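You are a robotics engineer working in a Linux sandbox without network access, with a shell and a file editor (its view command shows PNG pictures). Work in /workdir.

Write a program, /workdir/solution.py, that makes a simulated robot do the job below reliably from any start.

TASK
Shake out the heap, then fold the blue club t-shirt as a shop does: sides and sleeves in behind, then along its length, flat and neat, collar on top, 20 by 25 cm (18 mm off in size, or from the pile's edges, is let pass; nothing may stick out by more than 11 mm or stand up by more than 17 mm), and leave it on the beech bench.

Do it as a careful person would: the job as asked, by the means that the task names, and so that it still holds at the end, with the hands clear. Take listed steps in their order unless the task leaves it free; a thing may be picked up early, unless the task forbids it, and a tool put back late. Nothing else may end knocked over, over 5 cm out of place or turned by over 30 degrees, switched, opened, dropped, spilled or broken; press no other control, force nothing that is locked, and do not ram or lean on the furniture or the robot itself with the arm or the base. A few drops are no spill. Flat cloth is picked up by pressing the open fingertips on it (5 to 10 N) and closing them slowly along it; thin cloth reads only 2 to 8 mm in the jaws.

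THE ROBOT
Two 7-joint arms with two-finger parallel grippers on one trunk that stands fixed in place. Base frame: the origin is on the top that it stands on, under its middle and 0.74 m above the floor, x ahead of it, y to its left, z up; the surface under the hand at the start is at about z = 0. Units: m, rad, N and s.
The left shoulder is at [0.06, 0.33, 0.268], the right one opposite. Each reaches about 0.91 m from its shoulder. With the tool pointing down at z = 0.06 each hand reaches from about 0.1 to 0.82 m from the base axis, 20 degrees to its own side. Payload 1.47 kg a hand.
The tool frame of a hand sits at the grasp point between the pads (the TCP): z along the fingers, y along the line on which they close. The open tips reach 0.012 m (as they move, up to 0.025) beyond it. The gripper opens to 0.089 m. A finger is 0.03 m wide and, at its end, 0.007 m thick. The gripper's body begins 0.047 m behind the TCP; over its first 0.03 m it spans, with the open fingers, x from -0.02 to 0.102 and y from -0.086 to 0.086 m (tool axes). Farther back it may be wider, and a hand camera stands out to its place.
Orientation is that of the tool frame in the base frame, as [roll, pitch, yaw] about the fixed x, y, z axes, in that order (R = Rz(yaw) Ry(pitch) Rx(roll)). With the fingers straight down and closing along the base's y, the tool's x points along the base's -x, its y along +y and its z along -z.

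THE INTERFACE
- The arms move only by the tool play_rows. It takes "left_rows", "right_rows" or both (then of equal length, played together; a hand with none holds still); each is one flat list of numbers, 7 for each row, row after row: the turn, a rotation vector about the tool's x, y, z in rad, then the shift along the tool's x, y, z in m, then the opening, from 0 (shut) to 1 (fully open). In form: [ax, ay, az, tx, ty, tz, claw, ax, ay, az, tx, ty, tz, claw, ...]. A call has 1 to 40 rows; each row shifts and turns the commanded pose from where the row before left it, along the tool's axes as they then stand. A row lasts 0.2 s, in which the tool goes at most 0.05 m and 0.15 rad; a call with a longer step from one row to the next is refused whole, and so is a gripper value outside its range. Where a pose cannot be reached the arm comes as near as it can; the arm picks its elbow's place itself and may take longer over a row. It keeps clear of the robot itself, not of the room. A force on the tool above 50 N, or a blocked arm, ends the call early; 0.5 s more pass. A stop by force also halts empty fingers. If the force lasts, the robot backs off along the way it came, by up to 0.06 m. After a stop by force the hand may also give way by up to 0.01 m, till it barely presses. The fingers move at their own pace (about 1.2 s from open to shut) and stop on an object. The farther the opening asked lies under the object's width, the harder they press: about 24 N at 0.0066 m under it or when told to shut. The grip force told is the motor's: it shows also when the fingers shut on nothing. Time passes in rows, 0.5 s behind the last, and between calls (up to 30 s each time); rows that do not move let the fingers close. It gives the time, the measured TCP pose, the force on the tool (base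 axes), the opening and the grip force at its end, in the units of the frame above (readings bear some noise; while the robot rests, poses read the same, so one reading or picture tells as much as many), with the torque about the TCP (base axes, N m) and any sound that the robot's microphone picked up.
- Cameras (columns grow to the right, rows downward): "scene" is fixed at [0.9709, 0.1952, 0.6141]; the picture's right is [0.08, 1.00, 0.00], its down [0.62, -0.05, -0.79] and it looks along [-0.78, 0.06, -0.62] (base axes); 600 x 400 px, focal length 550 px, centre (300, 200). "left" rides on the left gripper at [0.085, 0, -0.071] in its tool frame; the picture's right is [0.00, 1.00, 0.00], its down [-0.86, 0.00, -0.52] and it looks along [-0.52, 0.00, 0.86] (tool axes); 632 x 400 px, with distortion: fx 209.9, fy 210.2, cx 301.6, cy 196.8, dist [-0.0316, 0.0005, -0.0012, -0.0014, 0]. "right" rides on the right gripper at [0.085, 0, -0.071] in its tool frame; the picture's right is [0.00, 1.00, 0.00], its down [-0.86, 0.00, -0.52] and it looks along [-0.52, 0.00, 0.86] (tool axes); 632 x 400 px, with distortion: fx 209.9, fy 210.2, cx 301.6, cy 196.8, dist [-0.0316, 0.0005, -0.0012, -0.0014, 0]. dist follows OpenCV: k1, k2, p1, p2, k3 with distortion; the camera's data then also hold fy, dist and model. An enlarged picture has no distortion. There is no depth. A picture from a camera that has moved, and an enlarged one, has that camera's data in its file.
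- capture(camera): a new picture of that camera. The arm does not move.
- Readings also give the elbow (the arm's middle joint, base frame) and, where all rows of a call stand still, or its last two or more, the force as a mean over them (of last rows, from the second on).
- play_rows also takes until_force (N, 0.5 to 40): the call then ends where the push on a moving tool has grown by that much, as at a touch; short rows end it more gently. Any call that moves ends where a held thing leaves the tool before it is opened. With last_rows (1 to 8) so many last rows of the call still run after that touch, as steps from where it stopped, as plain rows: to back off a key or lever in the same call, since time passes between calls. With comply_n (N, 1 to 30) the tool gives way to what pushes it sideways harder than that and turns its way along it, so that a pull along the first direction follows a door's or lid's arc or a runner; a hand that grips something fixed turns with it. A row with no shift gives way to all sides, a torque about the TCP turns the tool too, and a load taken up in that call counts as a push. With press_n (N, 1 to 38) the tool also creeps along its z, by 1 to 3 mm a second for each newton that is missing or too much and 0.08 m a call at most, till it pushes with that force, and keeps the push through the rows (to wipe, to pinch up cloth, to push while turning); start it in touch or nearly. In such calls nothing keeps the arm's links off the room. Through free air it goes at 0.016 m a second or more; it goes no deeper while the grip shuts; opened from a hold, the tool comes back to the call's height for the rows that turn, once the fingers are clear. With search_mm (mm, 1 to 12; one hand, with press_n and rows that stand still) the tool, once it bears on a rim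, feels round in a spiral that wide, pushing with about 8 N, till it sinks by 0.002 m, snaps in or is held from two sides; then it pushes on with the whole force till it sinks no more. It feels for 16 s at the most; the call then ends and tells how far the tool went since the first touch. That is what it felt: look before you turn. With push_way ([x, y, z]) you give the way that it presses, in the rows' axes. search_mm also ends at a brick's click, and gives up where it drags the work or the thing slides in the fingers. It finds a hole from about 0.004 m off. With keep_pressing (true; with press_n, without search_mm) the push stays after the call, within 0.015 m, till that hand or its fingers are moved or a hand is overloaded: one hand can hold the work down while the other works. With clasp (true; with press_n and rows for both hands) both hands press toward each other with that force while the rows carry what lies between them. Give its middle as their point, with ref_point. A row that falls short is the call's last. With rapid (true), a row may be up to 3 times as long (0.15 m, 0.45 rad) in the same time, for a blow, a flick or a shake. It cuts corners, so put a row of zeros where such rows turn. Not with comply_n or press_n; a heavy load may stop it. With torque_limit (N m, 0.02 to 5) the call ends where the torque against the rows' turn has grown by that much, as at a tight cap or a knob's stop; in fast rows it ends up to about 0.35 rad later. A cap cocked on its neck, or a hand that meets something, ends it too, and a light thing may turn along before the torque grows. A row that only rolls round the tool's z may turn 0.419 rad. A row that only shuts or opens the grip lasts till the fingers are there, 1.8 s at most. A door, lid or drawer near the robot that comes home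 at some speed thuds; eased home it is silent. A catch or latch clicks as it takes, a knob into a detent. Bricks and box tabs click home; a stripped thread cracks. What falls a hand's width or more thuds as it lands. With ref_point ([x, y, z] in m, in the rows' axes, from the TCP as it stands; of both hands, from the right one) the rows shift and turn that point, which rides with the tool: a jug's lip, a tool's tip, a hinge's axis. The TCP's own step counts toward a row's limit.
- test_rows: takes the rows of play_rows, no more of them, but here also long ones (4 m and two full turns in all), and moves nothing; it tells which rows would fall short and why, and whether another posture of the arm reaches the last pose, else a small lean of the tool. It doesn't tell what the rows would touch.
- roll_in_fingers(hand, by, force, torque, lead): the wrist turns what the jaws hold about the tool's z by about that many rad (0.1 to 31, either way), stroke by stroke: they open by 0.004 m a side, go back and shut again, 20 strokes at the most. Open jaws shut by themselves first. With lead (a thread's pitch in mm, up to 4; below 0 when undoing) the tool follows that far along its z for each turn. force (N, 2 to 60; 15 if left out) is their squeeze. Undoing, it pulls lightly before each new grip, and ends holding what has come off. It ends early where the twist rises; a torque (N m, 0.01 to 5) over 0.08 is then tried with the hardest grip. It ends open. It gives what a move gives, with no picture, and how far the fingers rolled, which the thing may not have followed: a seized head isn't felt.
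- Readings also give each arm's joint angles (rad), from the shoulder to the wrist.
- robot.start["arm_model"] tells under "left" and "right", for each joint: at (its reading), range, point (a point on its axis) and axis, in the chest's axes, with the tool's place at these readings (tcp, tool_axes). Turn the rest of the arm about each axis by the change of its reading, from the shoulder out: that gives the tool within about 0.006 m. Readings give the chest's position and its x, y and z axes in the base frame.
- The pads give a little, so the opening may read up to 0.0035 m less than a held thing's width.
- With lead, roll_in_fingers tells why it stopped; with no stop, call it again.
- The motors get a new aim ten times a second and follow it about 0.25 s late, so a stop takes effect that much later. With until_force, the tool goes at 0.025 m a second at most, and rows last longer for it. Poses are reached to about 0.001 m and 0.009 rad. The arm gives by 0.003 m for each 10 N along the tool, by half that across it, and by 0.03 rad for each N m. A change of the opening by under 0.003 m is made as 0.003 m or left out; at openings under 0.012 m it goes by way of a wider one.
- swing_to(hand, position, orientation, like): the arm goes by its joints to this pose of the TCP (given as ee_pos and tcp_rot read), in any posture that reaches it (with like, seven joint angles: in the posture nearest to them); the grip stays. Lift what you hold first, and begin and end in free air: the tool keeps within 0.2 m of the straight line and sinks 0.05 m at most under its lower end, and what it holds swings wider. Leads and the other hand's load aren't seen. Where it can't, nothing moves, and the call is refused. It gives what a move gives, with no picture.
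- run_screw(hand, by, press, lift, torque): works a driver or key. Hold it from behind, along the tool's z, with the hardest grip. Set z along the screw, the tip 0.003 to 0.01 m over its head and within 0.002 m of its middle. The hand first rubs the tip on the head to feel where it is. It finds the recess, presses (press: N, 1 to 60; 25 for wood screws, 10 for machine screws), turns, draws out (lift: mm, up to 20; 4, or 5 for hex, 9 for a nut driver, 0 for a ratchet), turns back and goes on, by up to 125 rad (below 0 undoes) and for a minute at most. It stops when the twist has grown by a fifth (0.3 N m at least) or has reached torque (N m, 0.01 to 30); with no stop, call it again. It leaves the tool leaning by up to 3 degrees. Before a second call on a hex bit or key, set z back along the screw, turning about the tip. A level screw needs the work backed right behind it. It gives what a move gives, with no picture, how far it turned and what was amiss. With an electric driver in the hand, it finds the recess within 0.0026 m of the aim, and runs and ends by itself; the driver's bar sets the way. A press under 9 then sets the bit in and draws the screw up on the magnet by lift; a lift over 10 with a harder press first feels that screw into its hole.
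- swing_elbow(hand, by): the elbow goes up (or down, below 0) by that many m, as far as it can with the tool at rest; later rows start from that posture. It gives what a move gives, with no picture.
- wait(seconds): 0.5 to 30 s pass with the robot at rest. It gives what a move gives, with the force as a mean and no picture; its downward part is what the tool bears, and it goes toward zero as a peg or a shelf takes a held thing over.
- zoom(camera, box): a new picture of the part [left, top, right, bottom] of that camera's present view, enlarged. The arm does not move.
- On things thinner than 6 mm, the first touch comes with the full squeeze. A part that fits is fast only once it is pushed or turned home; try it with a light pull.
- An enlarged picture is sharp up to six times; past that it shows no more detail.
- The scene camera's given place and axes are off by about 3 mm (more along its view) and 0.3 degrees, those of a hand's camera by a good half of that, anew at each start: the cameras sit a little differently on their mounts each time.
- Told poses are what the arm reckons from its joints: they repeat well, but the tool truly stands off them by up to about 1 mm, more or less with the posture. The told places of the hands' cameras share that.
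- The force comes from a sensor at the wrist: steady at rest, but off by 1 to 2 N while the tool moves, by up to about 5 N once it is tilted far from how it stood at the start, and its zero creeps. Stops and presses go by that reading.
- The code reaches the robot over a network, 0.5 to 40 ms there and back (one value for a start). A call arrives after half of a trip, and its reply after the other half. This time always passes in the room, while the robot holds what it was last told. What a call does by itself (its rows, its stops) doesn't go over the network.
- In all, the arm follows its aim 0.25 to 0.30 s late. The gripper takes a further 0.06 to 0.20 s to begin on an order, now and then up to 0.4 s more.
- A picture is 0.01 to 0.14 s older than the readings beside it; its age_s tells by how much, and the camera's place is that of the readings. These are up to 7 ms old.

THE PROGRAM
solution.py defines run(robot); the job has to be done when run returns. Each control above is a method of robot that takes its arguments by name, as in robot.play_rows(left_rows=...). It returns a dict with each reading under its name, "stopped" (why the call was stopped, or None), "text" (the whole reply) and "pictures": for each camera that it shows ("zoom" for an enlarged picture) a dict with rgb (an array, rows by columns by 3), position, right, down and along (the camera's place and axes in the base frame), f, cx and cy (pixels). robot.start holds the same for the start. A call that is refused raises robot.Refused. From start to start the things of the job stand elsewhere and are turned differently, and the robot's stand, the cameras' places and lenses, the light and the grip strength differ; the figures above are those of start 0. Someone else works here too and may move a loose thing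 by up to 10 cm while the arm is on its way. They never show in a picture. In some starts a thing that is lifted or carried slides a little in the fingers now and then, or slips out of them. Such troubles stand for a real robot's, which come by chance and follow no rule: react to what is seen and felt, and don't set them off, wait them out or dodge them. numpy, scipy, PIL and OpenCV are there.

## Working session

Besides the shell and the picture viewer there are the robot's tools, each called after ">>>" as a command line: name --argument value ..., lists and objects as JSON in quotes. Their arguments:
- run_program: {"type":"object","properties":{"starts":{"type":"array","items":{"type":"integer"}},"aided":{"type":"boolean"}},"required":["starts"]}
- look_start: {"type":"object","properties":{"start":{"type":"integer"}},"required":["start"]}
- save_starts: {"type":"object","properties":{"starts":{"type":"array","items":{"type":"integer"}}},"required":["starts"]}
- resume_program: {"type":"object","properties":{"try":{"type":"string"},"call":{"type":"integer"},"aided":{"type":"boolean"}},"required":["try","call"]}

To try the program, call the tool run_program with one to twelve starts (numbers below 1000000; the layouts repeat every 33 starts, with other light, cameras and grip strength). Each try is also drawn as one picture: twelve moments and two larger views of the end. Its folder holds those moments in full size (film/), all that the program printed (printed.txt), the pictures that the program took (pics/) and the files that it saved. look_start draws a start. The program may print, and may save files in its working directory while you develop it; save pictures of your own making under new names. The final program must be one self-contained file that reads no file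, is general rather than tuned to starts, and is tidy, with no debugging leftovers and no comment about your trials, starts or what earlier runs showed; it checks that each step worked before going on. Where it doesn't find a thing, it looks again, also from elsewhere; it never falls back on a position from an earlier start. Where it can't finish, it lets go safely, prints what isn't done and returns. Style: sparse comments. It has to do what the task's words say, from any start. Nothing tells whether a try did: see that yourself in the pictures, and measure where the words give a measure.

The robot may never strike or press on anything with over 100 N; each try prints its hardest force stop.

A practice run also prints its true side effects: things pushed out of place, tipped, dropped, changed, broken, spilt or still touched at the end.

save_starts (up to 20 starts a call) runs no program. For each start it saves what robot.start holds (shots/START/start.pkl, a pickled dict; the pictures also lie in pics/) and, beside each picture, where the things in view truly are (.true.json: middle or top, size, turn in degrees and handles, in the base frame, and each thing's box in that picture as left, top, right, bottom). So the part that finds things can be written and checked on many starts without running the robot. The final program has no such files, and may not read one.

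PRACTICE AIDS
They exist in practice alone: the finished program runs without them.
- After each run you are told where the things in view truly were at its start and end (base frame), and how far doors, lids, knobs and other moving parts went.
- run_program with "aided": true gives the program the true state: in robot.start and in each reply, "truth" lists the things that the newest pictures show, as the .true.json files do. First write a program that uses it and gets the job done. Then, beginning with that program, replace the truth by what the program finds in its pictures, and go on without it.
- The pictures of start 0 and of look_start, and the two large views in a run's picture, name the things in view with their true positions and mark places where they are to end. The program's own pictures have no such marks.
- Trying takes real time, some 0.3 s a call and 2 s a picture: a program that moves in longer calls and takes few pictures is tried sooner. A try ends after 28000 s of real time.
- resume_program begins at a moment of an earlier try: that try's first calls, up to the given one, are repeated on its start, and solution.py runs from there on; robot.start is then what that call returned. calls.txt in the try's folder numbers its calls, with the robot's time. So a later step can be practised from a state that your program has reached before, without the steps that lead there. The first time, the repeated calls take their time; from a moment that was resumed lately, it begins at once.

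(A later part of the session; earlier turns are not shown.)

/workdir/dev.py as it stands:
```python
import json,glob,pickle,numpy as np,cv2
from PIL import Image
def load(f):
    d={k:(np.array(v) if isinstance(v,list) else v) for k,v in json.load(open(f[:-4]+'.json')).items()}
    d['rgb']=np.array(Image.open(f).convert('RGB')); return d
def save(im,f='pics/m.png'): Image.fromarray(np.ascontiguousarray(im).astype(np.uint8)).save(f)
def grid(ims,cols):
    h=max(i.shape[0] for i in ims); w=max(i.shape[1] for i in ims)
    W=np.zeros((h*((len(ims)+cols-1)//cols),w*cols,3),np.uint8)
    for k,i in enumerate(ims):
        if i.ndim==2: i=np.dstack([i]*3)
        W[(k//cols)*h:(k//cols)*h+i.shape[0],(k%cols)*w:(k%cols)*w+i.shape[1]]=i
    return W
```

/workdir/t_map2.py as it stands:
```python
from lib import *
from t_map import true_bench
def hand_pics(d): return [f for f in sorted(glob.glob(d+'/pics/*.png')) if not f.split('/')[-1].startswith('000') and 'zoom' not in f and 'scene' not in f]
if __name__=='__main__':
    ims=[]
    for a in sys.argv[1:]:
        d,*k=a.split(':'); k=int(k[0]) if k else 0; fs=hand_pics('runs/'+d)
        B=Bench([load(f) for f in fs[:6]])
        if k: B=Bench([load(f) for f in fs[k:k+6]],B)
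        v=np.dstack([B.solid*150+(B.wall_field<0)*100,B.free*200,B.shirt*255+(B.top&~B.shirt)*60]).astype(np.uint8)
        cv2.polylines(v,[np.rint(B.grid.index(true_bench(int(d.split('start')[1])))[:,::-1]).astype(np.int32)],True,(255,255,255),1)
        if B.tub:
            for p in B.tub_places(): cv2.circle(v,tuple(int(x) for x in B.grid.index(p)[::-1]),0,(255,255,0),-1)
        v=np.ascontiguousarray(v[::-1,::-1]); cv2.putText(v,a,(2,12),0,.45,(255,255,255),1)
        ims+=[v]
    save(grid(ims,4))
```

```bash
cd /workdir && cat src/b_tee.py src/c_plan.py; cat ed.py; cat t_mock.py; cat x_base.py x_half.py probe.sh
```

```text
def resample(points, step):
    run = np.r_[0, np.cumsum(norm(np.diff(points, axis=0)))]
    return np.stack([np.interp(np.arange(0, run[-1], step), run, points[:, k]) for k in (0, 1)], 1)


def outward(ring, reach):
    return -perp(unit(np.roll(ring, -reach, 0) - np.roll(ring, reach, 0)))


def mirrored(half):
    return np.r_[half, half[::-1] * [-1, 1]]


# The shirt laid flat, as (across, up from the middle of the hem).
HEM, ARMPIT, CUFF, SLEEVE, SEAM, COLLAR, NECK = map(np.array, (
    (0.177, 0), (0.177, 0.291), (0.211, 0.279), (0.267, 0.371), (0.149, 0.451), (0.053, 0.494), (0, 0.477)))
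TEE = mirrored(np.array([(0, 0), HEM, ARMPIT, CUFF, SLEEVE, SEAM, (0.066, 0.478), COLLAR, (0.027, 0.481), NECK]))
TEE_AREA = 0.181
TEE_RING = resample(TEE, 0.006)
TEE_OUT = outward(TEE_RING, 1)
TEE_GRID = Grid((-0.6, -0.4), (0.6, 0.9), 0.004)
TEE_DEPTH = TEE_GRID.depth(cv2.fillPoly(np.zeros(TEE_GRID.shape, np.uint8), [np.rint(TEE_GRID.index(TEE)[:, ::-1]).astype(int)], 1) > 0)


def on_print(uv):
    """How near points of the front lie to its lettering and to its rings."""
    text = norm(np.maximum(np.abs(uv - [0, 0.269]) - [0.07, 0.013], 0))
    rings = np.abs(norm(np.abs(uv - [0, 0.349]) - 0.028) - 0.02)
    cross = norm(np.maximum(np.abs(uv - [0, 0.349]) - 0.03, 0))
    return np.minimum(text, cross + 0.004), rings


class Tee:
    """The flat shirt's outline put at some place and turn on what is seen."""

    def __init__(self, hem, up, right, front=False):
        self.hem, self.up, self.right, self.front = hem, up, right, front

    def other_side(self):
        return Tee(self.hem, self.up, -self.right, self.front)

    def at(self, uv):
        return self.hem + self.turned(uv)

    def turned(self, uv):
        uv = np.asarray(uv)
        return uv[..., :1] * self.right + uv[..., 1:] * self.up

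    def own(self, xy):
        return (xy - self.hem) @ np.array([self.right, self.up]).T

    def match(self, shape, part, slack):
        """For points of the outline: how well the seen outline runs along them, and where."""
        points, out = self.at(TEE_RING[part]), self.turned(TEE_OUT[part])
        ring, ring_out = shape.outline[::2], shape.out[::2]
        misfit = (norm(points[:, None] - ring) / slack) ** 2 + (1 - out @ ring_out.T) / 0.1
        i = misfit.argmin(1)
        return np.exp(-0.5 * misfit[np.arange(len(i)), i]), ring[i]

    def snug(self, shape, part=slice(None), slacks=(0.02, 0.015, 0.01, 0.01)):
        tee = self
        for slack in slacks:
            weight, seen = tee.match(shape, part, slack)
            points, out = tee.at(TEE_RING[part]), tee.turned(TEE_OUT[part])
            pivot = points.mean(0)
            rows = np.c_[out, dot(perp(points - pivot), out) / 0.1]
            step = np.linalg.solve(rows.T * weight @ rows + 0.5 * np.eye(3), rows.T * weight @ dot(seen - points, out))
            turn = step[2] / 0.1
            spin = np.array([way(turn), perp(way(turn))])
            tee = Tee(pivot + step[:2] + (tee.hem - pivot) @ spin, tee.up @ spin, tee.right @ spin, tee.front)
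        return tee

    def rate(self, shape):
        self.fits = self.match(shape, slice(None), 0.01)[0]
        self.spill = (TEE_GRID.at(TEE_DEPTH, self.own(shape.cells)) < -0.015).mean() * shape.area
        white, orange = on_print(self.own(shape.white))[0], on_print(self.own(shape.orange))[1]
        self.printed = (np.exp(-(white / 0.01) ** 2).sum() + np.exp(-(orange / 0.008) ** 2).sum()) * 0.004 ** 2
        self.front = self.printed > 0.0003
        self.score = (0.006 * (self.fits * np.where(TEE_RING[:, 1] > 0.27, 1.3, 1)).sum() - 12 * self.spill
                      + 150 * self.printed)
        return self.score


def recognise(shape):
    """The place of the flat outline that explains the picture best."""
    grid = Grid(shape.middle - 0.6, shape.middle + 0.6, 0.008)
    ring, out = shape.outline[::3], shape.out[::3]
    found = []
    for turn in np.radians(np.arange(0, 360, 5)):
        tee = Tee(np.zeros(2), way(turn), -perp(way(turn)))
        i, j = np.nonzero(out @ tee.turned(TEE_OUT).T > 0.96)
        cells = np.clip(np.rint(grid.index(ring[i] - tee.at(TEE_RING[j]))).astype(int), 0, min(grid.shape) - 1)
        votes = np.zeros(grid.shape, np.float32)
        np.add.at(votes, tuple(cells.T), 1)
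        votes = cv2.GaussianBlur(votes, (0, 0), 1.2)
        peaks = np.argwhere((votes == ndimage.maximum_filter(votes, 5)) & (votes > 0.4 * votes.max()))
        for peak in sorted(peaks, key=lambda p: -votes[tuple(p)])[:6]:
            found.append(Tee(grid.xy(peak), tee.up, tee.right))
    found = [tee.snug(shape) for tee in sorted(found, key=lambda t: -t.rate(shape))[:30]]
    return max(found, key=lambda t: t.rate(shape))


LINK_RADII = np.array([0.085, 0.085, 0.085, 0.05, 0.05, 0.06, 0.06, 0.055, 0.06])
MAST = np.array([-0.21, 0])   # how the robot's mast leans, for each metre of height
ELBOW_BACK = -0.08   # an elbow farther back may meet a wall


def arm_points(hand, p):
    """Points along an arm whose hand is at p, the elbow third, and the span from its shoulder to its wrist."""
    shoulder, tip, tilt = np.r_[SHOULDER[hand], SHOULDER_Z], p[..., :3], col(norm(p[..., 4:6]))
    back = np.concatenate([-unit(p[..., 4:6]) * np.sin(tilt), np.cos(tilt)], -1)
    top = tip + 0.272 * back
    out = unit((top - shoulder) * [1, 1, 0])
    wrist = top - 0.076 * unit(out - col(dot(out, back)) * back)
    span = norm(wrist - shoulder)
    rise = np.arcsin(unit(wrist - shoulder)[..., 2]) + np.arccos(np.clip((span ** 2 - 0.0344) / (0.596 * span), -1, 1))
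    elbow = shoulder + 0.298 * (col(np.cos(rise)) * out + col(np.sin(rise)) * UP)
    points = ([shoulder + (elbow - shoulder) * t for t in (0.4, 0.7)] + [elbow + (wrist - elbow) * t for t in (0, 0.35, 0.7, 1)]
              + [tip + back * t for t in (0.29, 0.19, 0.1)])
    return np.stack(points, -2), span


def strain(bench, poses):
    """How far the hands at these poses lack reach or room, in metres."""
    total, arms = 0, []
    for hand, p in poses.items():
        points, span = arm_points(hand, p)
        xy, flat = p[..., :2], points[..., :2]
        reach = 1.5 * over(span, ARM) + 6 * over(span, ARM + 0.02) + 0.4 * over(0.275, span) + over(0.2, span)
        body = over(0.12, norm(flat - points[..., 2:] * MAST).min(-1)) + over(0.21, norm(flat - SHOULDER[other(hand)]).min(-1))
        body = body + 2 * over(0.17, norm(xy - SHOULDER[hand]))
        walls = over(0.12, bench.wall(xy)) + 3 * over(ELBOW_BACK + 0.02, flat[..., 2, 0])
        low = 2 * over(0.08, bench.air(xy - 0.09 * p[..., 4:6])) + 2 * over(0.035, bench.room(xy))
        total = total + reach + body + walls + (p[..., 2] < 0.06) * low
        arms.append(points.astype(np.float32))
    if len(arms) == 2:
        gap = (norm(arms[0][..., None, :] - arms[1][..., None, :, :]) - LINK_RADII - col(LINK_RADII)).min((-1, -2))
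        gap = gap - 0.035 * (poses["left"][..., 2] > 0.3)
        inside = [SIDE[h] * dot(perp(unit(poses[h][..., :2] - SHOULDER[h])), poses[other(h)][..., :2] - SHOULDER[h])
                  for h in HANDS]
        crossed = over(np.minimum(*inside), -0.03)
        total = total + 0.5 * over(0.015, gap) + 3 * over(-0.005, gap) + 2 * crossed
    return total


def upright(bench, spots, dislike=0.012):
    """Poses at (xy, z, ridge) for each hand, leaning only along the ridge so that both fingers are level; their strain."""
    tilts = np.array([0, 0.2, -0.2, 0.4, -0.4])
    poses, cost = {}, 0
    for axis, (hand, (xy, z, ridge)) in enumerate(spots.items()):
        tilt = tilts.reshape([-1 if k == axis else 1 for k in range(1 + np.ndim(xy))])
        poses[hand] = pose(xy, z, heading(ridge), col(tilt) * ridge)
        cost = cost + dislike * np.abs(tilt)
    cost = cost + strain(bench, poses)
    rest = cost.shape[2:]
    best = (*np.unravel_index(cost.reshape(-1, *rest).argmin(0), cost.shape[:2]), *np.indices(rest))
    return {h: np.broadcast_to(p, (*cost.shape, 7))[best] for h, p in poses.items()}, cost[best]


def bite(p):
    """The shift that brings the lower corners of leaning fingers to where their middles were."""
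    return np.r_[0.011 * unit(p[4:6]), np.zeros(5)]


def pinch_strain(bench, left, right, ridge):
    return upright(bench, {"left": (left, 0, ridge), "right": (right, 0, ridge)})[1]


HAND_OUTLINE = np.array([(0.12, 0.025), (0.12, -0.025), (0.06, 0), (0.035, 0.075), (0.035, -0.075), (0, 0.075),
                         (0, -0.075), (-0.03, 0.07), (-0.03, -0.07), (-0.04, 0.03), (-0.04, -0.03)])
HAND_SPINE = np.array([(0, -0.05), (0, -0.025), (0, 0), (0, 0.025), (0, 0.05), (0.03, 0), (0.06, 0), (0.09, 0)])
POSTS = [(SHOULDER["left"], 0.08), (SHOULDER["right"], 0.08), (np.zeros(2), 0.05)]
NUDGES = np.array([r * way(k * np.pi / 4) for r in (0, 0.05, 0.1) for k in range(8 if r else 1)])


def on_hand(p, points):
    p, (ahead, aside) = p[..., None, :], points.T
    return p[..., :2] - 0.09 * p[..., 4:6] + col(ahead) * way(p[..., 3]) + col(aside) * perp(way(p[..., 3]))


def knock(bench, p):
    """How much too near the gripper or its camera comes to a wall, a post of the robot or something on the bench."""
    outline, z, lean = on_hand(p, HAND_OUTLINE), p[..., 2:3], p[..., None, 4:6]
    low = z + 0.072 + dot(outline - p[..., None, :2], lean) < TUB_Z + 0.007
    posts = sum(over(radius, norm(outline - xy)) for xy, radius in POSTS)
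    return (over(0.025, bench.wall(outline)) + (z < 0.3) * posts + low * over(0.008, bench.air(outline))).max(-1)


def awkwardness(bench, hand, points):
    """What it costs to go through these poses with the camera on the side that they give."""
    out = heading(points[..., :2] - SHOULDER[hand])
    twist = np.abs(wrap(points[0, ..., 3] - out[0]) - wrap(out - out[0]))
    return (np.interp(knock(bench, points).max(0), (0, 0.008, 0.1), (0, 0.03, 1.3))
            + 0.5 * over(twist[0], WRIST_TURN - 0.1) + 0.06 * over(twist.max(0), WRIST_TURN))


def hands_apart(p, q):
    return norm(on_hand(p, HAND_SPINE)[:, None] - on_hand(q, HAND_SPINE)).min() - 0.07


def elbow_clear(hand, points):
    between = np.linspace(points, np.r_[points[1:], points[-1:]], 8)
    return arm_points(hand, between)[0][..., 2, 0].min() > ELBOW_BACK


def hovers(bench, poses):
    """Poses in free air about over those given, from which the arms can swing freely."""
    choices, cost = {}, 0
    for axis, (hand, p) in enumerate(poses.items()):
        xy = p[:2] + NUDGES
        above = airborne(hand, xy, max(p[2], CLEAR_Z), p[3]) + np.r_[np.zeros(6), p[6]]
        own = (0.05 * norm(NUDGES) + over(0.17, bench.wall(xy)) + over(0.25, norm(xy - SHOULDER[other(hand)]))
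               + 2 * knock(bench, above))
        choices[hand], cost = np.expand_dims(above, 1 - axis), cost + np.expand_dims(own, 1 - axis)
    cost = cost + 2 * strain(bench, choices)
    if len(choices) == 2:
        cost = cost + 0.5 * over(0.32, norm(choices["left"][..., :2] - choices["right"][..., :2]))
    best = np.unravel_index(cost.argmin(), cost.shape)
    return {h: np.broadcast_to(p, (*cost.shape, 7))[best] for h, p in choices.items()}


def turn_wrists(bench, ways):
    """The ways again, with each hand at a half turn that keeps its wrist in range and its camera clear; best first."""
    options = {}
    for hand, points in ways.items():
        options[hand] = []
        for half in range(-4, 5):
            turned = np.array(points) + [0, 0, 0, half * np.pi, 0, 0, 0]
            out = heading(turned[:, :2] - SHOULDER[hand])
            twist = np.abs(turned[:, 3] - out)
            turned[:, 3] = np.clip(turned[:, 3], out - WRIST_TURN, out + WRIST_TURN)
            worst = knock(bench, turned).max()
            if twist[0] <= WRIST_TURN and worst < 0.012 and elbow_clear(hand, turned):
                cost = 3 * worst + 0.04 * over(twist.max(), WRIST_TURN) + 0.004 * over(twist.max(), 1.6)
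                options[hand].append((cost, list(turned)))
    found = []
    for choice in itertools.product(*options.values()):
        costs, points = zip(*choice)
        gap = min(map(hands_apart, *points)) if len(points) == 2 else 1
        if gap > 0.012:
            found.append((sum(costs) + 0.3 * over(0.09, gap), dict(zip(ways, points))))
    return [ways for _, ways in sorted(found, key=lambda f: f[0])]


WORK_SPOT = np.array([0.45, 0.0])
Place = namedtuple("Place", "cost middle trail across")


def placed(place, across, behind):
    return place.middle + across * place.across + behind * place.trail


class Places:
    """Every place and turn at which cloth might be laid, to be costed all at once."""

    def __init__(self, bench, sides):
        self.bench = bench
        xy = Grid((0.1, -0.6), (0.75, 0.65), 0.015).points().reshape(-1, 2)
        xy = xy[bench.room(xy) > 0.02]
        trails = way(np.radians(np.arange(0, 360, 6)))
        i, j, k = np.indices((len(xy), len(trails), len(sides))).reshape(3, -1)
        self.middle, self.trail = xy[i], trails[j]
        self.across = perp(self.trail) * col(sides)[k]
        self.cost = 0.02 * norm(placed(self, 0, 0.14) - WORK_SPOT)

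    def need_reach(self, hand, across, behind):
        xy = placed(self, across, behind)
        reach = norm(xy - SHOULDER[hand])
        self.cost += over(reach, 0.73) + over(0.27, reach) + over(0.035, self.bench.room(xy))

    def need_room(self, points):
        for across, behind, weight in points:
            room = self.bench.room(placed(self, across, behind))
            self.cost += weight * (over(0.012, room) + 0.03 * over(0.05, room))

    def need_air(self, points):
        self.cost += np.max([over(0.035, self.bench.air(placed(self, *point))) for point in points], 0)

    def need_paths(self, paths):
        for steps in zip(*paths.values()):
            poses = {h: airborne(h, placed(self, across, behind), z) for h, (across, behind, z) in zip(paths, steps)}
            self.cost += strain(self.bench, poses)

    def keep(self, count):
        chosen = np.argsort(self.cost)[:count]
        self.middle, self.trail, self.across, self.cost = (
            v[chosen] for v in (self.middle, self.trail, self.across, self.cost))

    def ranked(self, count):
        """The cheapest places, each well apart from those before it."""
        cost, found = self.cost.copy(), []
        for _ in range(count):
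            i = np.argmin(cost)
            found.append(Place(self.cost[i], self.middle[i], self.trail[i], self.across[i]))
            cost[(norm(self.middle - self.middle[i]) < 0.025) & (dot(self.trail, self.trail[i]) > 0.98)] = np.inf
        return [place for place in found if place.cost < found[0].cost + 0.08]


def trailing(drop, drag=0.08):
    """The hands' way, as (behind their last place, height), that lays hanging cloth out behind them."""
    return [(drop + drag + 0.02, drop + 0.03), (drop + 0.4 * drag - 0.12, drop - 0.12), (0.04, 0.035), (0, 0.014)]


CONE = 0.55
CONE_PATH = trailing(CONE, 0.06)


def plan_cone(bench, hand, takers):
    """Where one hand should trail the hanging shirt out, so that one of the takers reaches its head, the other hand its tail."""
    places = Places(bench, [1])
    places.need_reach(hand, 0, 0)
    places.keep(50000)
    places.need_room([(a, b, 1) for a, b in ((0, 0.13), (0.06, 0.25), (-0.06, 0.25), (0.08, 0.42), (-0.08, 0.42), (0, CONE))])
    places.need_air([(0, CONE_PATH[0][0])])
    places.keep(15000)
    places.need_paths({hand: [(0, *step) for step in CONE_PATH]})
    places.keep(3000)
    ends = [placed(places, 0, 0), placed(places, 0, CONE - 0.03)]
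    places.cost += np.min([pinch_strain(bench, *ends[::SIDE[h]], places.trail) for h in takers], 0)
    return places.ranked(3)


def plan_lay(bench, hold):
    """Places for laying down what two hands hold, cheapest first."""
    places = Places(bench, hold.sides)
    paths = hold.paths(hold.span)
    for hand, path in paths.items():
        places.need_reach(hand, *path[-1][:2])
    places.keep(25000)
    places.need_room(hold.cloth)
    places.need_air(hold.swept())
    places.keep(8000)
    places.need_paths(paths)
    places.keep(2500)
    hold.look_ahead(places)
    return places.ranked(5)


def plan_tub(bench, goals):
    """Ways for one hand to slide the tub by its wall to each goal, as (strain, hand, first pose, last poses)."""
    middle, turn = bench.tub
    for hand, k, aside, s in itertools.product(HANDS, range(4), (-0.05, 0, 0.05), (1, -1)):
        out = way(turn + k * np.pi / 2)
        wall = TUB[k % 2] / 2 * out + aside * perp(out)
        first, last = (pose(xy + wall, TUB_Z - 0.024, heading(s * perp(out))) for xy in (middle, goals))
        points = np.array([first + (last - first) * t for t in (0, 0.5, 1)])
        cost = strain(bench, {hand: points}).sum(0) + 10 * awkwardness(bench, hand, points)
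        yield cost + 0.1 * abs(aside), hand, first, last
def edit(p,*pairs):
    s=open(p).read()
    for a,b in pairs:
        if isinstance(a,tuple):
            i=s.index(a[0]); j=s.index(a[1],i) if a[1] else len(s); s=s[:i]+b+s[j:]
        else:
            assert s.count(a)==1,(p,a,s.count(a)); s=s.replace(a,b)
    open(p,'w').write(s)
# follows each operation geometrically, to check the planner and the face logic
from t_brk import *
import lib
from mock import Mock
import random
def poly(r,uv): return r.o+np.asarray(uv)@r.M
def paint(r,xy):
    m=np.zeros((2000,2000,3),np.uint8); m[:]=(200,170,120)
    I=lambda p:((p+1)*1000).astype(np.int32)
    cv2.fillPoly(m,[I(poly(r,r.P))],(40,70,150))
    if r.pr and np.linalg.det(r.M)>0:
        for u in np.arange(-.07,.07,.007): cv2.line(m,I(poly(r,(u,.257))),I(poly(r,(u,.281))),(235,235,240),3)
        for u in (-.028,.028):
            for v in (-.028,.028): cv2.circle(m,I(poly(r,(u,.349+v))),20,(230,140,40),6)
    i=np.clip((xy+1)*1000,0,1999).astype(int)
    return m[i[...,1],i[...,0]]
def put(r,pl,pr,L,R,behind,inner):
    e=unit(pl-pr); n=perp(e)*np.sign(dot(perp(e),inner-pl))
    r.M=np.array([e,n]).T@np.array([unit(L-R),behind]); r.o=(L+R)/2-(pl+pr)/2@r.M
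def go(a,seed):
    st=int(a.split('start')[1].split(':')[0]); lib.RNG=np.random.default_rng(seed); lib.AGAIN=False
    rng=random.Random(seed); r=Mock(None,st,paint); f=Folder(r); B=f.bench=bench6(a); f.slides=9; f.spot=B.grid.points()[B.shirt].mean(0); B.tub_moved=lambda p:False
    r.P=np.array([way(a)*(.08+.03*(k%2)) for k,a in enumerate(np.arange(0,6.28,.628)+rng.random())]); r.M=np.eye(2); r.o=f.spot; r.pr=False
    frames=[]
    def frame(txt,pts):
        v=np.ascontiguousarray(np.dstack([B.solid*120,B.free*120,B.free*0]).astype(np.uint8)); P=lambda p: tuple(int(x) for x in B.grid.index(p)[::-1])
        cv2.fillPoly(v,[np.array([P(p) for p in poly(r,r.P)])],(90,130,255) if np.linalg.det(r.M)>0 else (40,60,160))
        for k,(p,c) in enumerate(zip(pts,((255,255,255),(255,255,0),(255,255,255),(255,255,0)))): cv2.circle(v,P(p),3,c,-1 if k>1 else 1)
        v=np.ascontiguousarray(v[::-1,::-1][25:205,65:295]); cv2.putText(v,txt,(2,12),0,.45,(255,255,255),1); frames.append(v)
    lc=f.lay_cone
    def lay_cone(hand,pts):
        lc(hand,pts); b=unit(pts[3][:2]-pts[-1][:2]); r.M=np.array([-perp(b),b]); r.o=pts[-1][:2]; r.P=np.array([(0,-.02),(.06,.25),(.06,.4),(0,.5),(-.06,.4),(-.06,.25)]); r.pr=False; frame(f'{st} cone {hand}',[pts[0][:2]])
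    f.lay_cone=lay_cone; c=f.carry; fl=f.flip
    def carry(hold,place):
        if not c(hold,place): return False
        L,R=f.held; behind=place.trail; G=hold.grips
        own=[(g.xy-r.o)@np.linalg.inv(r.M) for g in G.values()]
        if hold.kind=='blind':
            s=rng.choice((1,-1)); ends=[HEM*[s,1]+[-.01*s,.02],SLEEVE*[-s,1]+[.03*s,-.01]]; rng.shuffle(ends)
            put(r,*ends,L,R,behind,SLEEVE*[s,1]); r.P=np.array([HEM,ARMPIT,CUFF,SLEEVE,SEAM,(.066,.478),COLLAR,NECK,COLLAR*[-1,1],(-.066,.478),SEAM*[-1,1],SLEEVE*[-1,1]])*[s,1]; r.pr=True
        else:
            put(r,*own,L-CREST*behind,R-CREST*behind,behind,np.array([0,.25])); s=np.sign(own[0][0]); r.s=s
            r.P=np.c_[s*np.minimum(s*TEE[:,0],max(abs(own[0][0]),abs(own[1][0]))),TEE[:,1]]
        frame(f'{hold.kind} {getattr(hold,"sort","")} {place[0]:.2f}'.replace("'",''),[G['left'].xy,G['right'].xy,L,R]); return True
    def flip(fold,plan):
        if not fl(fold,plan): return False
        if fold.kind=='second': r.P=np.c_[np.clip(TEE[:,0],-.1,.1),TEE[:,1]]
        else:
            r.M=r.M*[[1],[-1]]; r.o=fold.hem-np.array([0,.494])@r.M; r.P=np.array([(-.1,.247),(.1,.247),(.1,.494),(-.1,.494)])
        frame(f'{fold.kind} {plan.cost:.2f}',[plan.ways[h][i][:2] for i in (0,-1) for h in HANDS]); return True
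    f.carry=carry; f.flip=flip; f.side_views=lambda:0; lib.MOST_MOVES=10
    t=time.time(); ok=f.work(); print(a,seed,ok,f.done[1:],round(r.st['clock']),round(time.time()-t),flush=True)
    return (frames+[frames[0]*0]*8)[:8]
ims=[]
for a in sys.argv[1:]:
    a,seed=a.split('/'); ims+=go('014_start'+a,int(seed))
save(grid(ims,8))


import glob, json, sys
from PIL import Image
sys.path.insert(0, "/workdir")
def setup(robot, d, look, k=0):
    f = Folder(robot)
    B = Bench.__new__(Bench); B.__dict__ = pickle.load(open("/tmp/bench6_%s_%d.pkl" % (d, k), "rb")); B.grid = Grid(*WORLD, .005); f.bench = B
    whole, tiles, T = pickle.load(open("/workdir/runs/%s/look%02d.pkl" % (d, look), "rb"))
    t = [t for t in T if "neck" in t][0]
    shape = Shape(whole, tiles); up = unit(np.array(t["neck"][:2]) - shape.middle)
    f.tee = Tee(shape.middle - .24 * up, up, -perp(up)); f.spot = shape.middle
    return f, shape, up
def truth(f, tag):
    f.arms.picture("scene"); t = [t for t in f.arms.truth if "neck" in t][0]
    print(tag, t["top_z"], t["own_corners"], t["neck"], flush=True)
def run(robot):
    f, shape, up = setup(robot, "026_start73", 10, 8); arms = f.arms
    for k, v in V.items(): setattr(HalfFold, k, v)
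    fold = half_folds(shape, up)[V.get("pull_i", 0)]; plan = fold.plans(f.bench)[0]
    print(f.flip(fold, plan), V); f.done.append("half")
    if V.get("pats"): print("flaw", f.finish())
    else: f.inspect(-up)
    for l in open("log.txt"):
        if any(k in l for k in ("gaps", "PILE", " hem", "PAT")): print(l.strip()[:200])
        if "INSPECT" in l: print(l.strip()[:70])
#!/bin/sh
# stdin = extra code that redefines run()
cd /workdir && ./build.sh && cat >> solution.py
```

```bash
cd /workdir && ls; ls -d tries/* 2>/dev/null | tail -15; ls -d */030* 2>/dev/null
```

```text
__pycache__
bexp.sh
build.sh
c1.py
dev.py
ed.py
exp0.py
exp1.py
exp_cur.py
k1.py
lay.py
lib.py
mkexp.sh
mock.py
mont.py
old
pics
probe.sh
runs
shots
solution.py
src
start0
t_arc.py
t_big.py
t_brk.py
t_clear.py
t_exp.py
t_fit.py
t_fit2.py
t_flip.py
t_gap.py
t_half.py
t_half2.py
t_hf.py
t_hf2.py
t_len.py
t_logo.py
t_looks.py
t_map.py
t_map2.py
t_mock.py
t_mock5.py
t_neck.py
t_opt.py
t_pile.py
t_plan.py
t_rec.py
t_ref.py
t_seq.py
t_site.py
t_sites.py
t_st.py
t_sweep.py
t_terms.py
t_top.py
t_tub.py
t_why.py
t_x.py
x_base.py
x_half.py
runs/030_start100
runs/030_start101
runs/030_start104
runs/030_start105
runs/030_start108
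runs/030_start112
runs/030_start114
runs/030_start118
runs/030_start119
runs/030_start124
runs/030_start128
runs/030_start99
```

```bash
cd /workdir && cat runs/030_start114/log.txt | grep -v "   play" | cut -c1-260 | awk '/LOOK 7 /,/LOOK 8 /' ; echo ------; cat runs/030_start108/log.txt | grep -v "   play" | cut -c1-260 | awk '/LOOK 11 /,/LOOK 12 /'; ls runs/030_start114 runs/030_start114/pics | head -60
```

```text
[1681] LOOK 7 254.6 right area 0.093 [{}, {'top_z': 0.027, 'own_corners': [[0.616, -0.361, 0.011], [0.548, -0.365, 0.021], [0.525, 0.013, 0.016], [0.427, -0.022, 0.016]], 'lies_open': 0.52, 'neck': [0.431, 0.086, 0.002]}, {'centre': [0.314, 0.257, 0.043]}]
[1683]   tub check 0.46711245 0.46711245 [-0.002, -0.002]
[1685]   expected 0.466 0.0 False
[1685] STRIP [0.195, 0.48] [0.001, 0.005, 0.004, 0.015] 0.994 [[-0.098, 0.1], [-0.098, 0.097], [-0.097, 0.096], [-0.095, 0.097], [-0.095, 0.102]]
[1685]   try half 0.062 0.1 [0.523, 0.083, 0.008, 0.319, 0.031, -0.095, 0.506] [0.598, -0.147, 0.025, 0.319, 0.19, 0.063, 0.0] [0.385, 0.049, 0.008, -2.822, 0.411, 0.031, 0.506] [0.461, -0.181, 0.025, -2.822, 0.19, 0.063, 0.0]
[1685]   try half 0.115 0.1 [0.385, 0.049, 0.008, -2.822, 0.411, 0.031, 0.506] [0.461, -0.181, 0.028, -2.822, 0.38, 0.126, 0.0] [0.523, 0.083, 0.008, 0.319, 0.031, -0.095, 0.506] [0.598, -0.147, 0.023, 0.319, 0.0, 0.0, 0.0]
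[1685]   try half 0.12 0.05 [0.523, 0.083, 0.008, 0.319, 0.031, -0.095, 0.506] [0.614, -0.194, 0.028, 0.319, 0.427, -0.017, 0.0] [0.385, 0.049, 0.008, -2.822, 0.411, 0.031, 0.506] [0.476, -0.228, 0.028, -2.822, 0.38, 0.126, 0.0]
[1685]   try half 0.186 0.05 [0.385, 0.049, 0.008, -2.822, 0.411, 0.031, 0.506] [0.476, -0.228, 0.028, -2.822, 0.38, 0.126, 0.0] [0.523, 0.083, 0.008, 0.319, 0.031, -0.095, 0.506] [0.614, -0.194, 0.023, 0.319, 0.0, 0.0, 0.0]
[1685]   try half 0.339 0 [0.385, 0.049, 0.008, -2.822, 0.411, 0.031, 0.506] [0.492, -0.276, 0.028, -2.822, 0.427, -0.017, 0.0] [0.523, 0.083, 0.008, 0.319, 0.031, -0.095, 0.506] [0.63, -0.242, 0.023, 0.319, 0.0, 0.0, 0.0]
[1685]   try half 0.492 0 [0.523, 0.083, 0.008, 0.319, 0.031, -0.095, 0.506] [0.63, -0.242, 0.028, 0.319, 0.521, -0.302, 0.0] [0.385, 0.049, 0.008, -2.822, 0.411, 0.031, 0.506] [0.492, -0.276, 0.028, -2.822, 0.38, 0.126, 0.0]
[1705] SITES {('left', 1): 0.052, ('left', -1): 0.085, ('right', -1): 0.152, ('right', 1): 0.12}
[1705]     planned (('left', 1), False) 4.506 0.054
[1705]   option (('left', 1), False) 4.506 0.054 [0.536, 0.092] [0.1, 0.451] [0.659, -0.331] [0.1, 0.016]
[1706]   try side 0.054  [0.43, 0.09] [-0.0, -1.0] [1.0, -0.0]
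[1728]    swing 278.2 l [0.537, 0.091, 0.16, -1.293, -0.002, 0.001, 1.0] [0.5, 0.2, 0.0, 1.9, -0.0, 1.0, -0.8] 
[1731]    swing 280.4 r [0.609, -0.331, 0.16, -1.293, -0.001, 0.002, 1.0] [-0.0, 0.3, 0.0, 1.8, 0.0, 1.1, 1.3] 
[1862]   gaps [3.6, 6.5]
[1937]   taut 0.435 0.44 0.438
[2076] DID side 305.5
[2080]    swing 309.2 l [0.409, 0.419, 0.33, 0.253, 0.002, -0.001, 0.5] [-0.2, -0.4, -0.0, 2.1, 0.0, 1.5, 0.0] 
[2085]    swing 313.1 r [0.405, -0.116, 0.511, 0.558, 0.214, 0.138, 0.5] [0.5, -0.3, 0.0, 1.5, 0.0, 1.7, -0.0] 
[2093] LOOK 8 314.4 right area 0.141 [{}, {'top_z': 0.043, 'own_corners': [[0.186, 0.091, 0.002], [0.173, -0.127, 0.011], [0.539, -0.261, 0.008], [0.563, -0.016, 0.001]], 'lies_open': 0.76, 'neck': [0.658, -0.003, 0.002]}, {'centre': [0.314, 0.257, 0.043]}]
------
[3041] LOOK 11 481.1 left area 0.091 [{}, {'top_z': 0.028, 'own_corners': [[0.539, 0.373, 0.014], [0.612, 0.341, 0.007], [0.393, 0.041, 0.014], [0.476, 0.01, 0.021]], 'lies_open': 0.5, 'neck': [0.359, -0.06, 0.002]}]
[3043]   tub check 0.3608605 0.3608605 [-0.002, -0.002]
[3045]   expected 0.454 0.0 False
[3045] STRIP [0.192, 0.475] [0.004, 0.005, 0.002, 0.012] 0.994 [[-0.1, 0.098], [-0.096, 0.097], [-0.095, 0.096], [-0.095, 0.093], [-0.097, 0.093]]
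[3045]   try half 0.052 0.1 [0.334, -0.024, 0.008, 2.722, 0.223, 0.01, 0.506] [0.432, 0.197, 0.023, 2.722, 0.0, 0.0, 0.0] [0.462, -0.065, 0.008, -0.42, 0.041, 0.091, 0.506] [0.561, 0.155, 0.023, -0.42, 0.061, 0.137, 0.0]
[3045]   try half 0.155 0.1 [0.462, -0.065, 0.008, -0.42, 0.041, 0.091, 0.506] [0.561, 0.155, 0.023, -0.42, 0.0, 0.0, 0.0] [0.334, -0.024, 0.008, 2.722, 0.406, -0.072, 0.506] [0.432, 0.197, 0.028, 2.722, 0.365, -0.163, 0.0]
[3045]   try half 0.114 0.05 [0.334, -0.024, 0.008, 2.722, 0.223, 0.01, 0.506] [0.453, 0.242, 0.028, 2.722, 0.365, -0.163, 0.0] [0.462, -0.065, 0.008, -0.42, 0.041, 0.091, 0.506] [0.581, 0.201, 0.028, -0.42, 0.426, -0.026, 0.0]
[3045]   try half 0.249 0.05 [0.462, -0.065, 0.008, -0.42, 0.041, 0.091, 0.506] [0.581, 0.201, 0.023, -0.42, 0.0, 0.0, 0.0] [0.334, -0.024, 0.008, 2.722, 0.406, -0.072, 0.506] [0.453, 0.242, 0.028, 2.722, 0.365, -0.163, 0.0]
[3045]   try half 0.461 0 [0.334, -0.024, 0.008, 2.722, 0.223, 0.01, 0.506] [0.473, 0.288, 0.028, 2.722, 0.365, -0.163, 0.0] [0.462, -0.065, 0.008, -0.42, 0.041, 0.091, 0.506] [0.601, 0.247, 0.028, -0.42, 0.488, 0.111, 0.0]
[3045]   try half 0.506 0 [0.462, -0.065, 0.008, -0.42, 0.041, 0.091, 0.506] [0.601, 0.247, 0.023, -0.42, 0.0, 0.0, 0.0] [0.334, -0.024, 0.008, 2.722, 0.406, -0.072, 0.506] [0.473, 0.288, 0.028, 2.722, 0.426, -0.026, 0.0]
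[3064] SITES {('left', 1): 0.115, ('left', -1): 0.108, ('right', -1): 0.074, ('right', 1): 0.076}
[3064]     planned (('right', 1), False) 4.621 0.003
[3064]   option (('right', 1), False) 4.621 0.003 [0.631, 0.324] [0.075, 0.016] [0.443, -0.072] [0.075, 0.459]
[3065]   try side 0.003  [0.325, 0.225] [0.866, -0.5] [0.5, 0.866]
[3087]    swing 503.6 l [0.631, 0.325, 0.16, 1.127, -0.0, 0.003, 1.0] [0.0, 0.4, -0.0, 1.7, 0.0, 1.1, 1.1] 
[3091]    swing 506.1 r [0.443, -0.073, 0.16, 1.124, 0.002, 0.001, 1.0] [0.5, 0.0, 0.1, 2.2, -0.0, 1.0, -0.5] 
[3223]   gaps [6.7, 6.5]
[3295]   taut 0.443 0.439 0.456
[3418] DID side 530.5
[3422]    swing 532.7 r [0.409, -0.419, 0.33, -0.251, -0.001, 0.006, 0.5] [-0.2, -0.4, -0.0, 2.1, 0.0, 1.5, 0.0] 
[3427]    swing 535.3 l [0.452, 0.15, 0.509, -0.435, 0.228, -0.104, 0.5] [0.4, -0.2, 0.0, 1.4, 0.0, 1.7, -0.0] 
[3435] LOOK 12 537.7 left area 0.128 [{}, {'top_z': 0.033, 'own_corners': [[0.639, 0.297, 0.007], [0.427, 0.428, 0.002], [0.305, 0.052, 0.001], [0.51, -0.068, 0.009]], 'lies_open': 0.7, 'neck': [0.238, -0.001, 0.002]}]
runs/030_start114:
calls.txt
film
film.png
log.txt
look01.pkl
look02.pkl
look03.pkl
look04.pkl
look05.pkl
look06.pkl
look07.pkl
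look08.pkl
look09.pkl
look10.pkl
look11.pkl
look12.pkl
look13.pkl
look14.pkl
look15.pkl
look16.pkl
look17.pkl
look18.pkl
look19.pkl
look20.pkl
look21.pkl
look22.pkl
look23.pkl
look24.pkl
look25.pkl
look26.pkl
look27.pkl
look28.pkl
pics
pile01.pkl
pile02.pkl
pile03.pkl
pile04.pkl
pile05.pkl
pile06.pkl
pile07.pkl
pile08.pkl
pile09.pkl
pile10.pkl
printed.txt
solution.py

runs/030_start114/pics:
000_left.json
000_left.png
000_right.json
000_right.png
000_scene.json
000_scene.png
004_left.json
004_left.png
005_right.json
005_right.png
008_left.json
008_left.png
```

```bash
cd /workdir && cat t_brk.py | head -40; cat lib.py | head -40; grep -n "TUB \|slide" runs/030_start114/log.txt runs/030_start108/log.txt | cut -c1-200; ls runs/030_start114/pics | grep png | head -40 | tr '\n' ' '
```

```text
from t_sites import *
from t_map2 import hand_pics
def bench6(a):
    d,*k=a.split(':'); k=int(k[0]) if k else 0; c='/tmp/bench6_%s_%d.pkl'%(d,k)
    if os.path.exists(c):
        B=Bench.__new__(Bench); B.__dict__=pickle.load(open(c,'rb')); B.grid=Grid(*WORLD,.005); return B
    fs=hand_pics('runs/'+d); B=Bench([load(f) for f in fs[:6]])
    if k: B.tub_home=B.tub; B=Bench([load(f) for f in fs[k:k+6]],B)
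    pickle.dump({k:v for k,v in B.__dict__.items() if k!='grid'},open(c,'wb')); return B
def firsts():
    for hand,s in itertools.product(HANDS,(1,-1)):
        tee=Tee(np.zeros(2),np.array([0,1.0]),np.array([s,0.0]),True)
        ends=[Grip(tee.at(own),tee.up,own=own) for own in (TOP_EDGE-INSET,HEM_EDGE+INSET)]
        yield FirstSide(*ends[::SIDE[hand]],tee)
def breakdown(B,hold,pl):
    P=Places.__new__(Places); P.bench=B; P.middle,P.trail,P.across=(v[None] for v in pl[1:]); out={}
    def take(n,f): P.cost=np.zeros(1); f(); out[n]=round(float(P.cost[0]),3)
    paths=hold.paths(hold.span)
    take('reach',lambda:[P.need_reach(h,*p[-1][:2]) for h,p in paths.items()]); take('room',lambda:P.need_room(hold.cloth)); take('air',lambda:P.need_air(hold.swept()))
    for i in range(len(hold.path)): take('p%d'%i,lambda:P.need_paths({h:p[i:i+1] for h,p in paths.items()}))
    tee=hold.laid(pl)
    S=SecondSide([tee.at(HEM+[0,.02]),tee.at(SLEEVE)],tee.at((.1,0)),-tee.right)
    out['second']=[round(float(min(p.cost for p in S.dealt(B,[i]))),3) for i in S.telling]
    out['half']=[round(float(HalfFold([tee.at((u,.473)) for u in (-.08,.08)],tee.hem,tee.at((0,COLLAR[1])),-tee.up,pull).strain(B)),3) for pull in HalfFold.PULLS]
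    return out
if __name__=='__main__':
    ims=[]
    for a in sys.argv[1:]:
        B=bench6(a.rstrip('n'))
        if a.endswith('n'): B.tub_home=None
        for hold in firsts():
            pl=plan_lay(B,hold)[0]; tee=hold.laid(pl); print(a,hold.site,round(pl.cost,3),breakdown(B,hold,pl))
            polys=[(tee.at(np.c_[np.maximum(TEE[:,0],-.1),TEE[:,1]]),(90,130,255))]
            if B.tub_home: polys=[(B.tub_home[0]+np.array([(1,1),(1,-1),(-1,-1),(-1,1)])*TUB/2@np.array([way(B.tub_home[1]),perp(way(B.tub_home[1]))]),(200,200,0))]+polys
            ims.append(draw(B,'%s %s %.3f'%(a[9:],hold.site,pl.cost),polys))
    save(grid(ims,4))
from dev import *
import sys,time,os
SRC=''.join(open(f'src/{f}.py').read() for f in ('a_base','b_see','b_tee','c_plan','c_hold','d_ops','e_main'))
exec(SRC.replace('open("log.txt", "a")','open("/tmp/log.txt","w")').replace('open(f"look','open(f"/tmp/look').replace('open(f"pile','open(f"/tmp/pile'))
def survey_pics(d,n=4): return [load(f) for f in [f for f in sorted(glob.glob(d+'/pics/*.png')) if not f.split('/')[-1].startswith('000') and 'zoom' not in f and 'scene' not in f][:n]]
def shirt(T): return ([t for t in T or [] if "t-shirt" in t["name"]] or [None])[0]
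def getshape(f):
    whole,tiles,T=pickle.load(open(f,'rb'))[:3]
    return Shape(whole,tiles),shirt(T)
def canvas(s,px,span=0.72):
    mid=(s.outline.min(0)+s.outline.max(0))/2
    g=Grid(mid-span/2,mid+span/2,span/px)
    i=s.grid.index(g.points()).astype(np.float32); k=span/px/s.grid.cell
    im=cv2.remap(cv2.GaussianBlur(s.rgb,(0,0),max(k/3,.3)),i[...,1],i[...,0],cv2.INTER_LINEAR,borderValue=(90,90,90))
    im=np.ascontiguousarray(np.clip((im/255)**0.7*255,0,255).astype(np.uint8)[::-1,::-1])
    return im,lambda p: tuple(int(x) for x in (np.array(g.shape)-1-g.index(np.array(p[:2])))[::-1])
runs/030_start114/log.txt:7:[31] TUB 0.46513826 [0.316, 0.26] 156.0
runs/030_start108/log.txt:7:[36] TUB 0.45278478 [0.332, -0.16] 154.0
runs/030_start108/log.txt:9:[142]   slide -0.042 left [0.465, -0.225, 0.061, 1.117, 0.0, 0.0, 0.6] [0.293, -0.235, 0.061, 1.117, 0.0, 0.0, 0.0]
runs/030_start108/log.txt:26:[229] TUB 0.33552635 [0.164, -0.168] 154.0
runs/030_start108/log.txt:614:[6364] TUB 0.33652377 [0.164, -0.168] 154.0
runs/030_start108/log.txt:615:[6364]   slide 0.02 left [0.297, -0.233, 0.061, 1.117, 0.0, 0.0, 0.6] [0.463, -0.225, 0.061, 1.117, 0.0, 0.0, 0.0]
runs/030_start108/log.txt:632:[6412] TUB 0.43901417 [0.328, -0.164] 154.0
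000_left.png 000_right.png 000_scene.png 004_left.png 005_right.png 008_left.png 009_right.png 013_left.png 014_right.png 018_left.png 019_zoom.png 020_right.png 037_left.png 038_zoom.png 039_zoom.png 040_right.png 055_scene.png 063_right.png 064_zoom.png 065_zoom.png 066_zoom.png 067_zoom.png 068_left.png 081_scene.png 088_right.png 089_zoom.png 090_zoom.png 091_zoom.png 092_zoom.png 093_zoom.png 094_zoom.png 095_left.png 108_scene.png 115_right.png 116_zoom.png 117_zoom.png 118_zoom.png 119_zoom.png 120_zoom.png 121_zoom.png 
```

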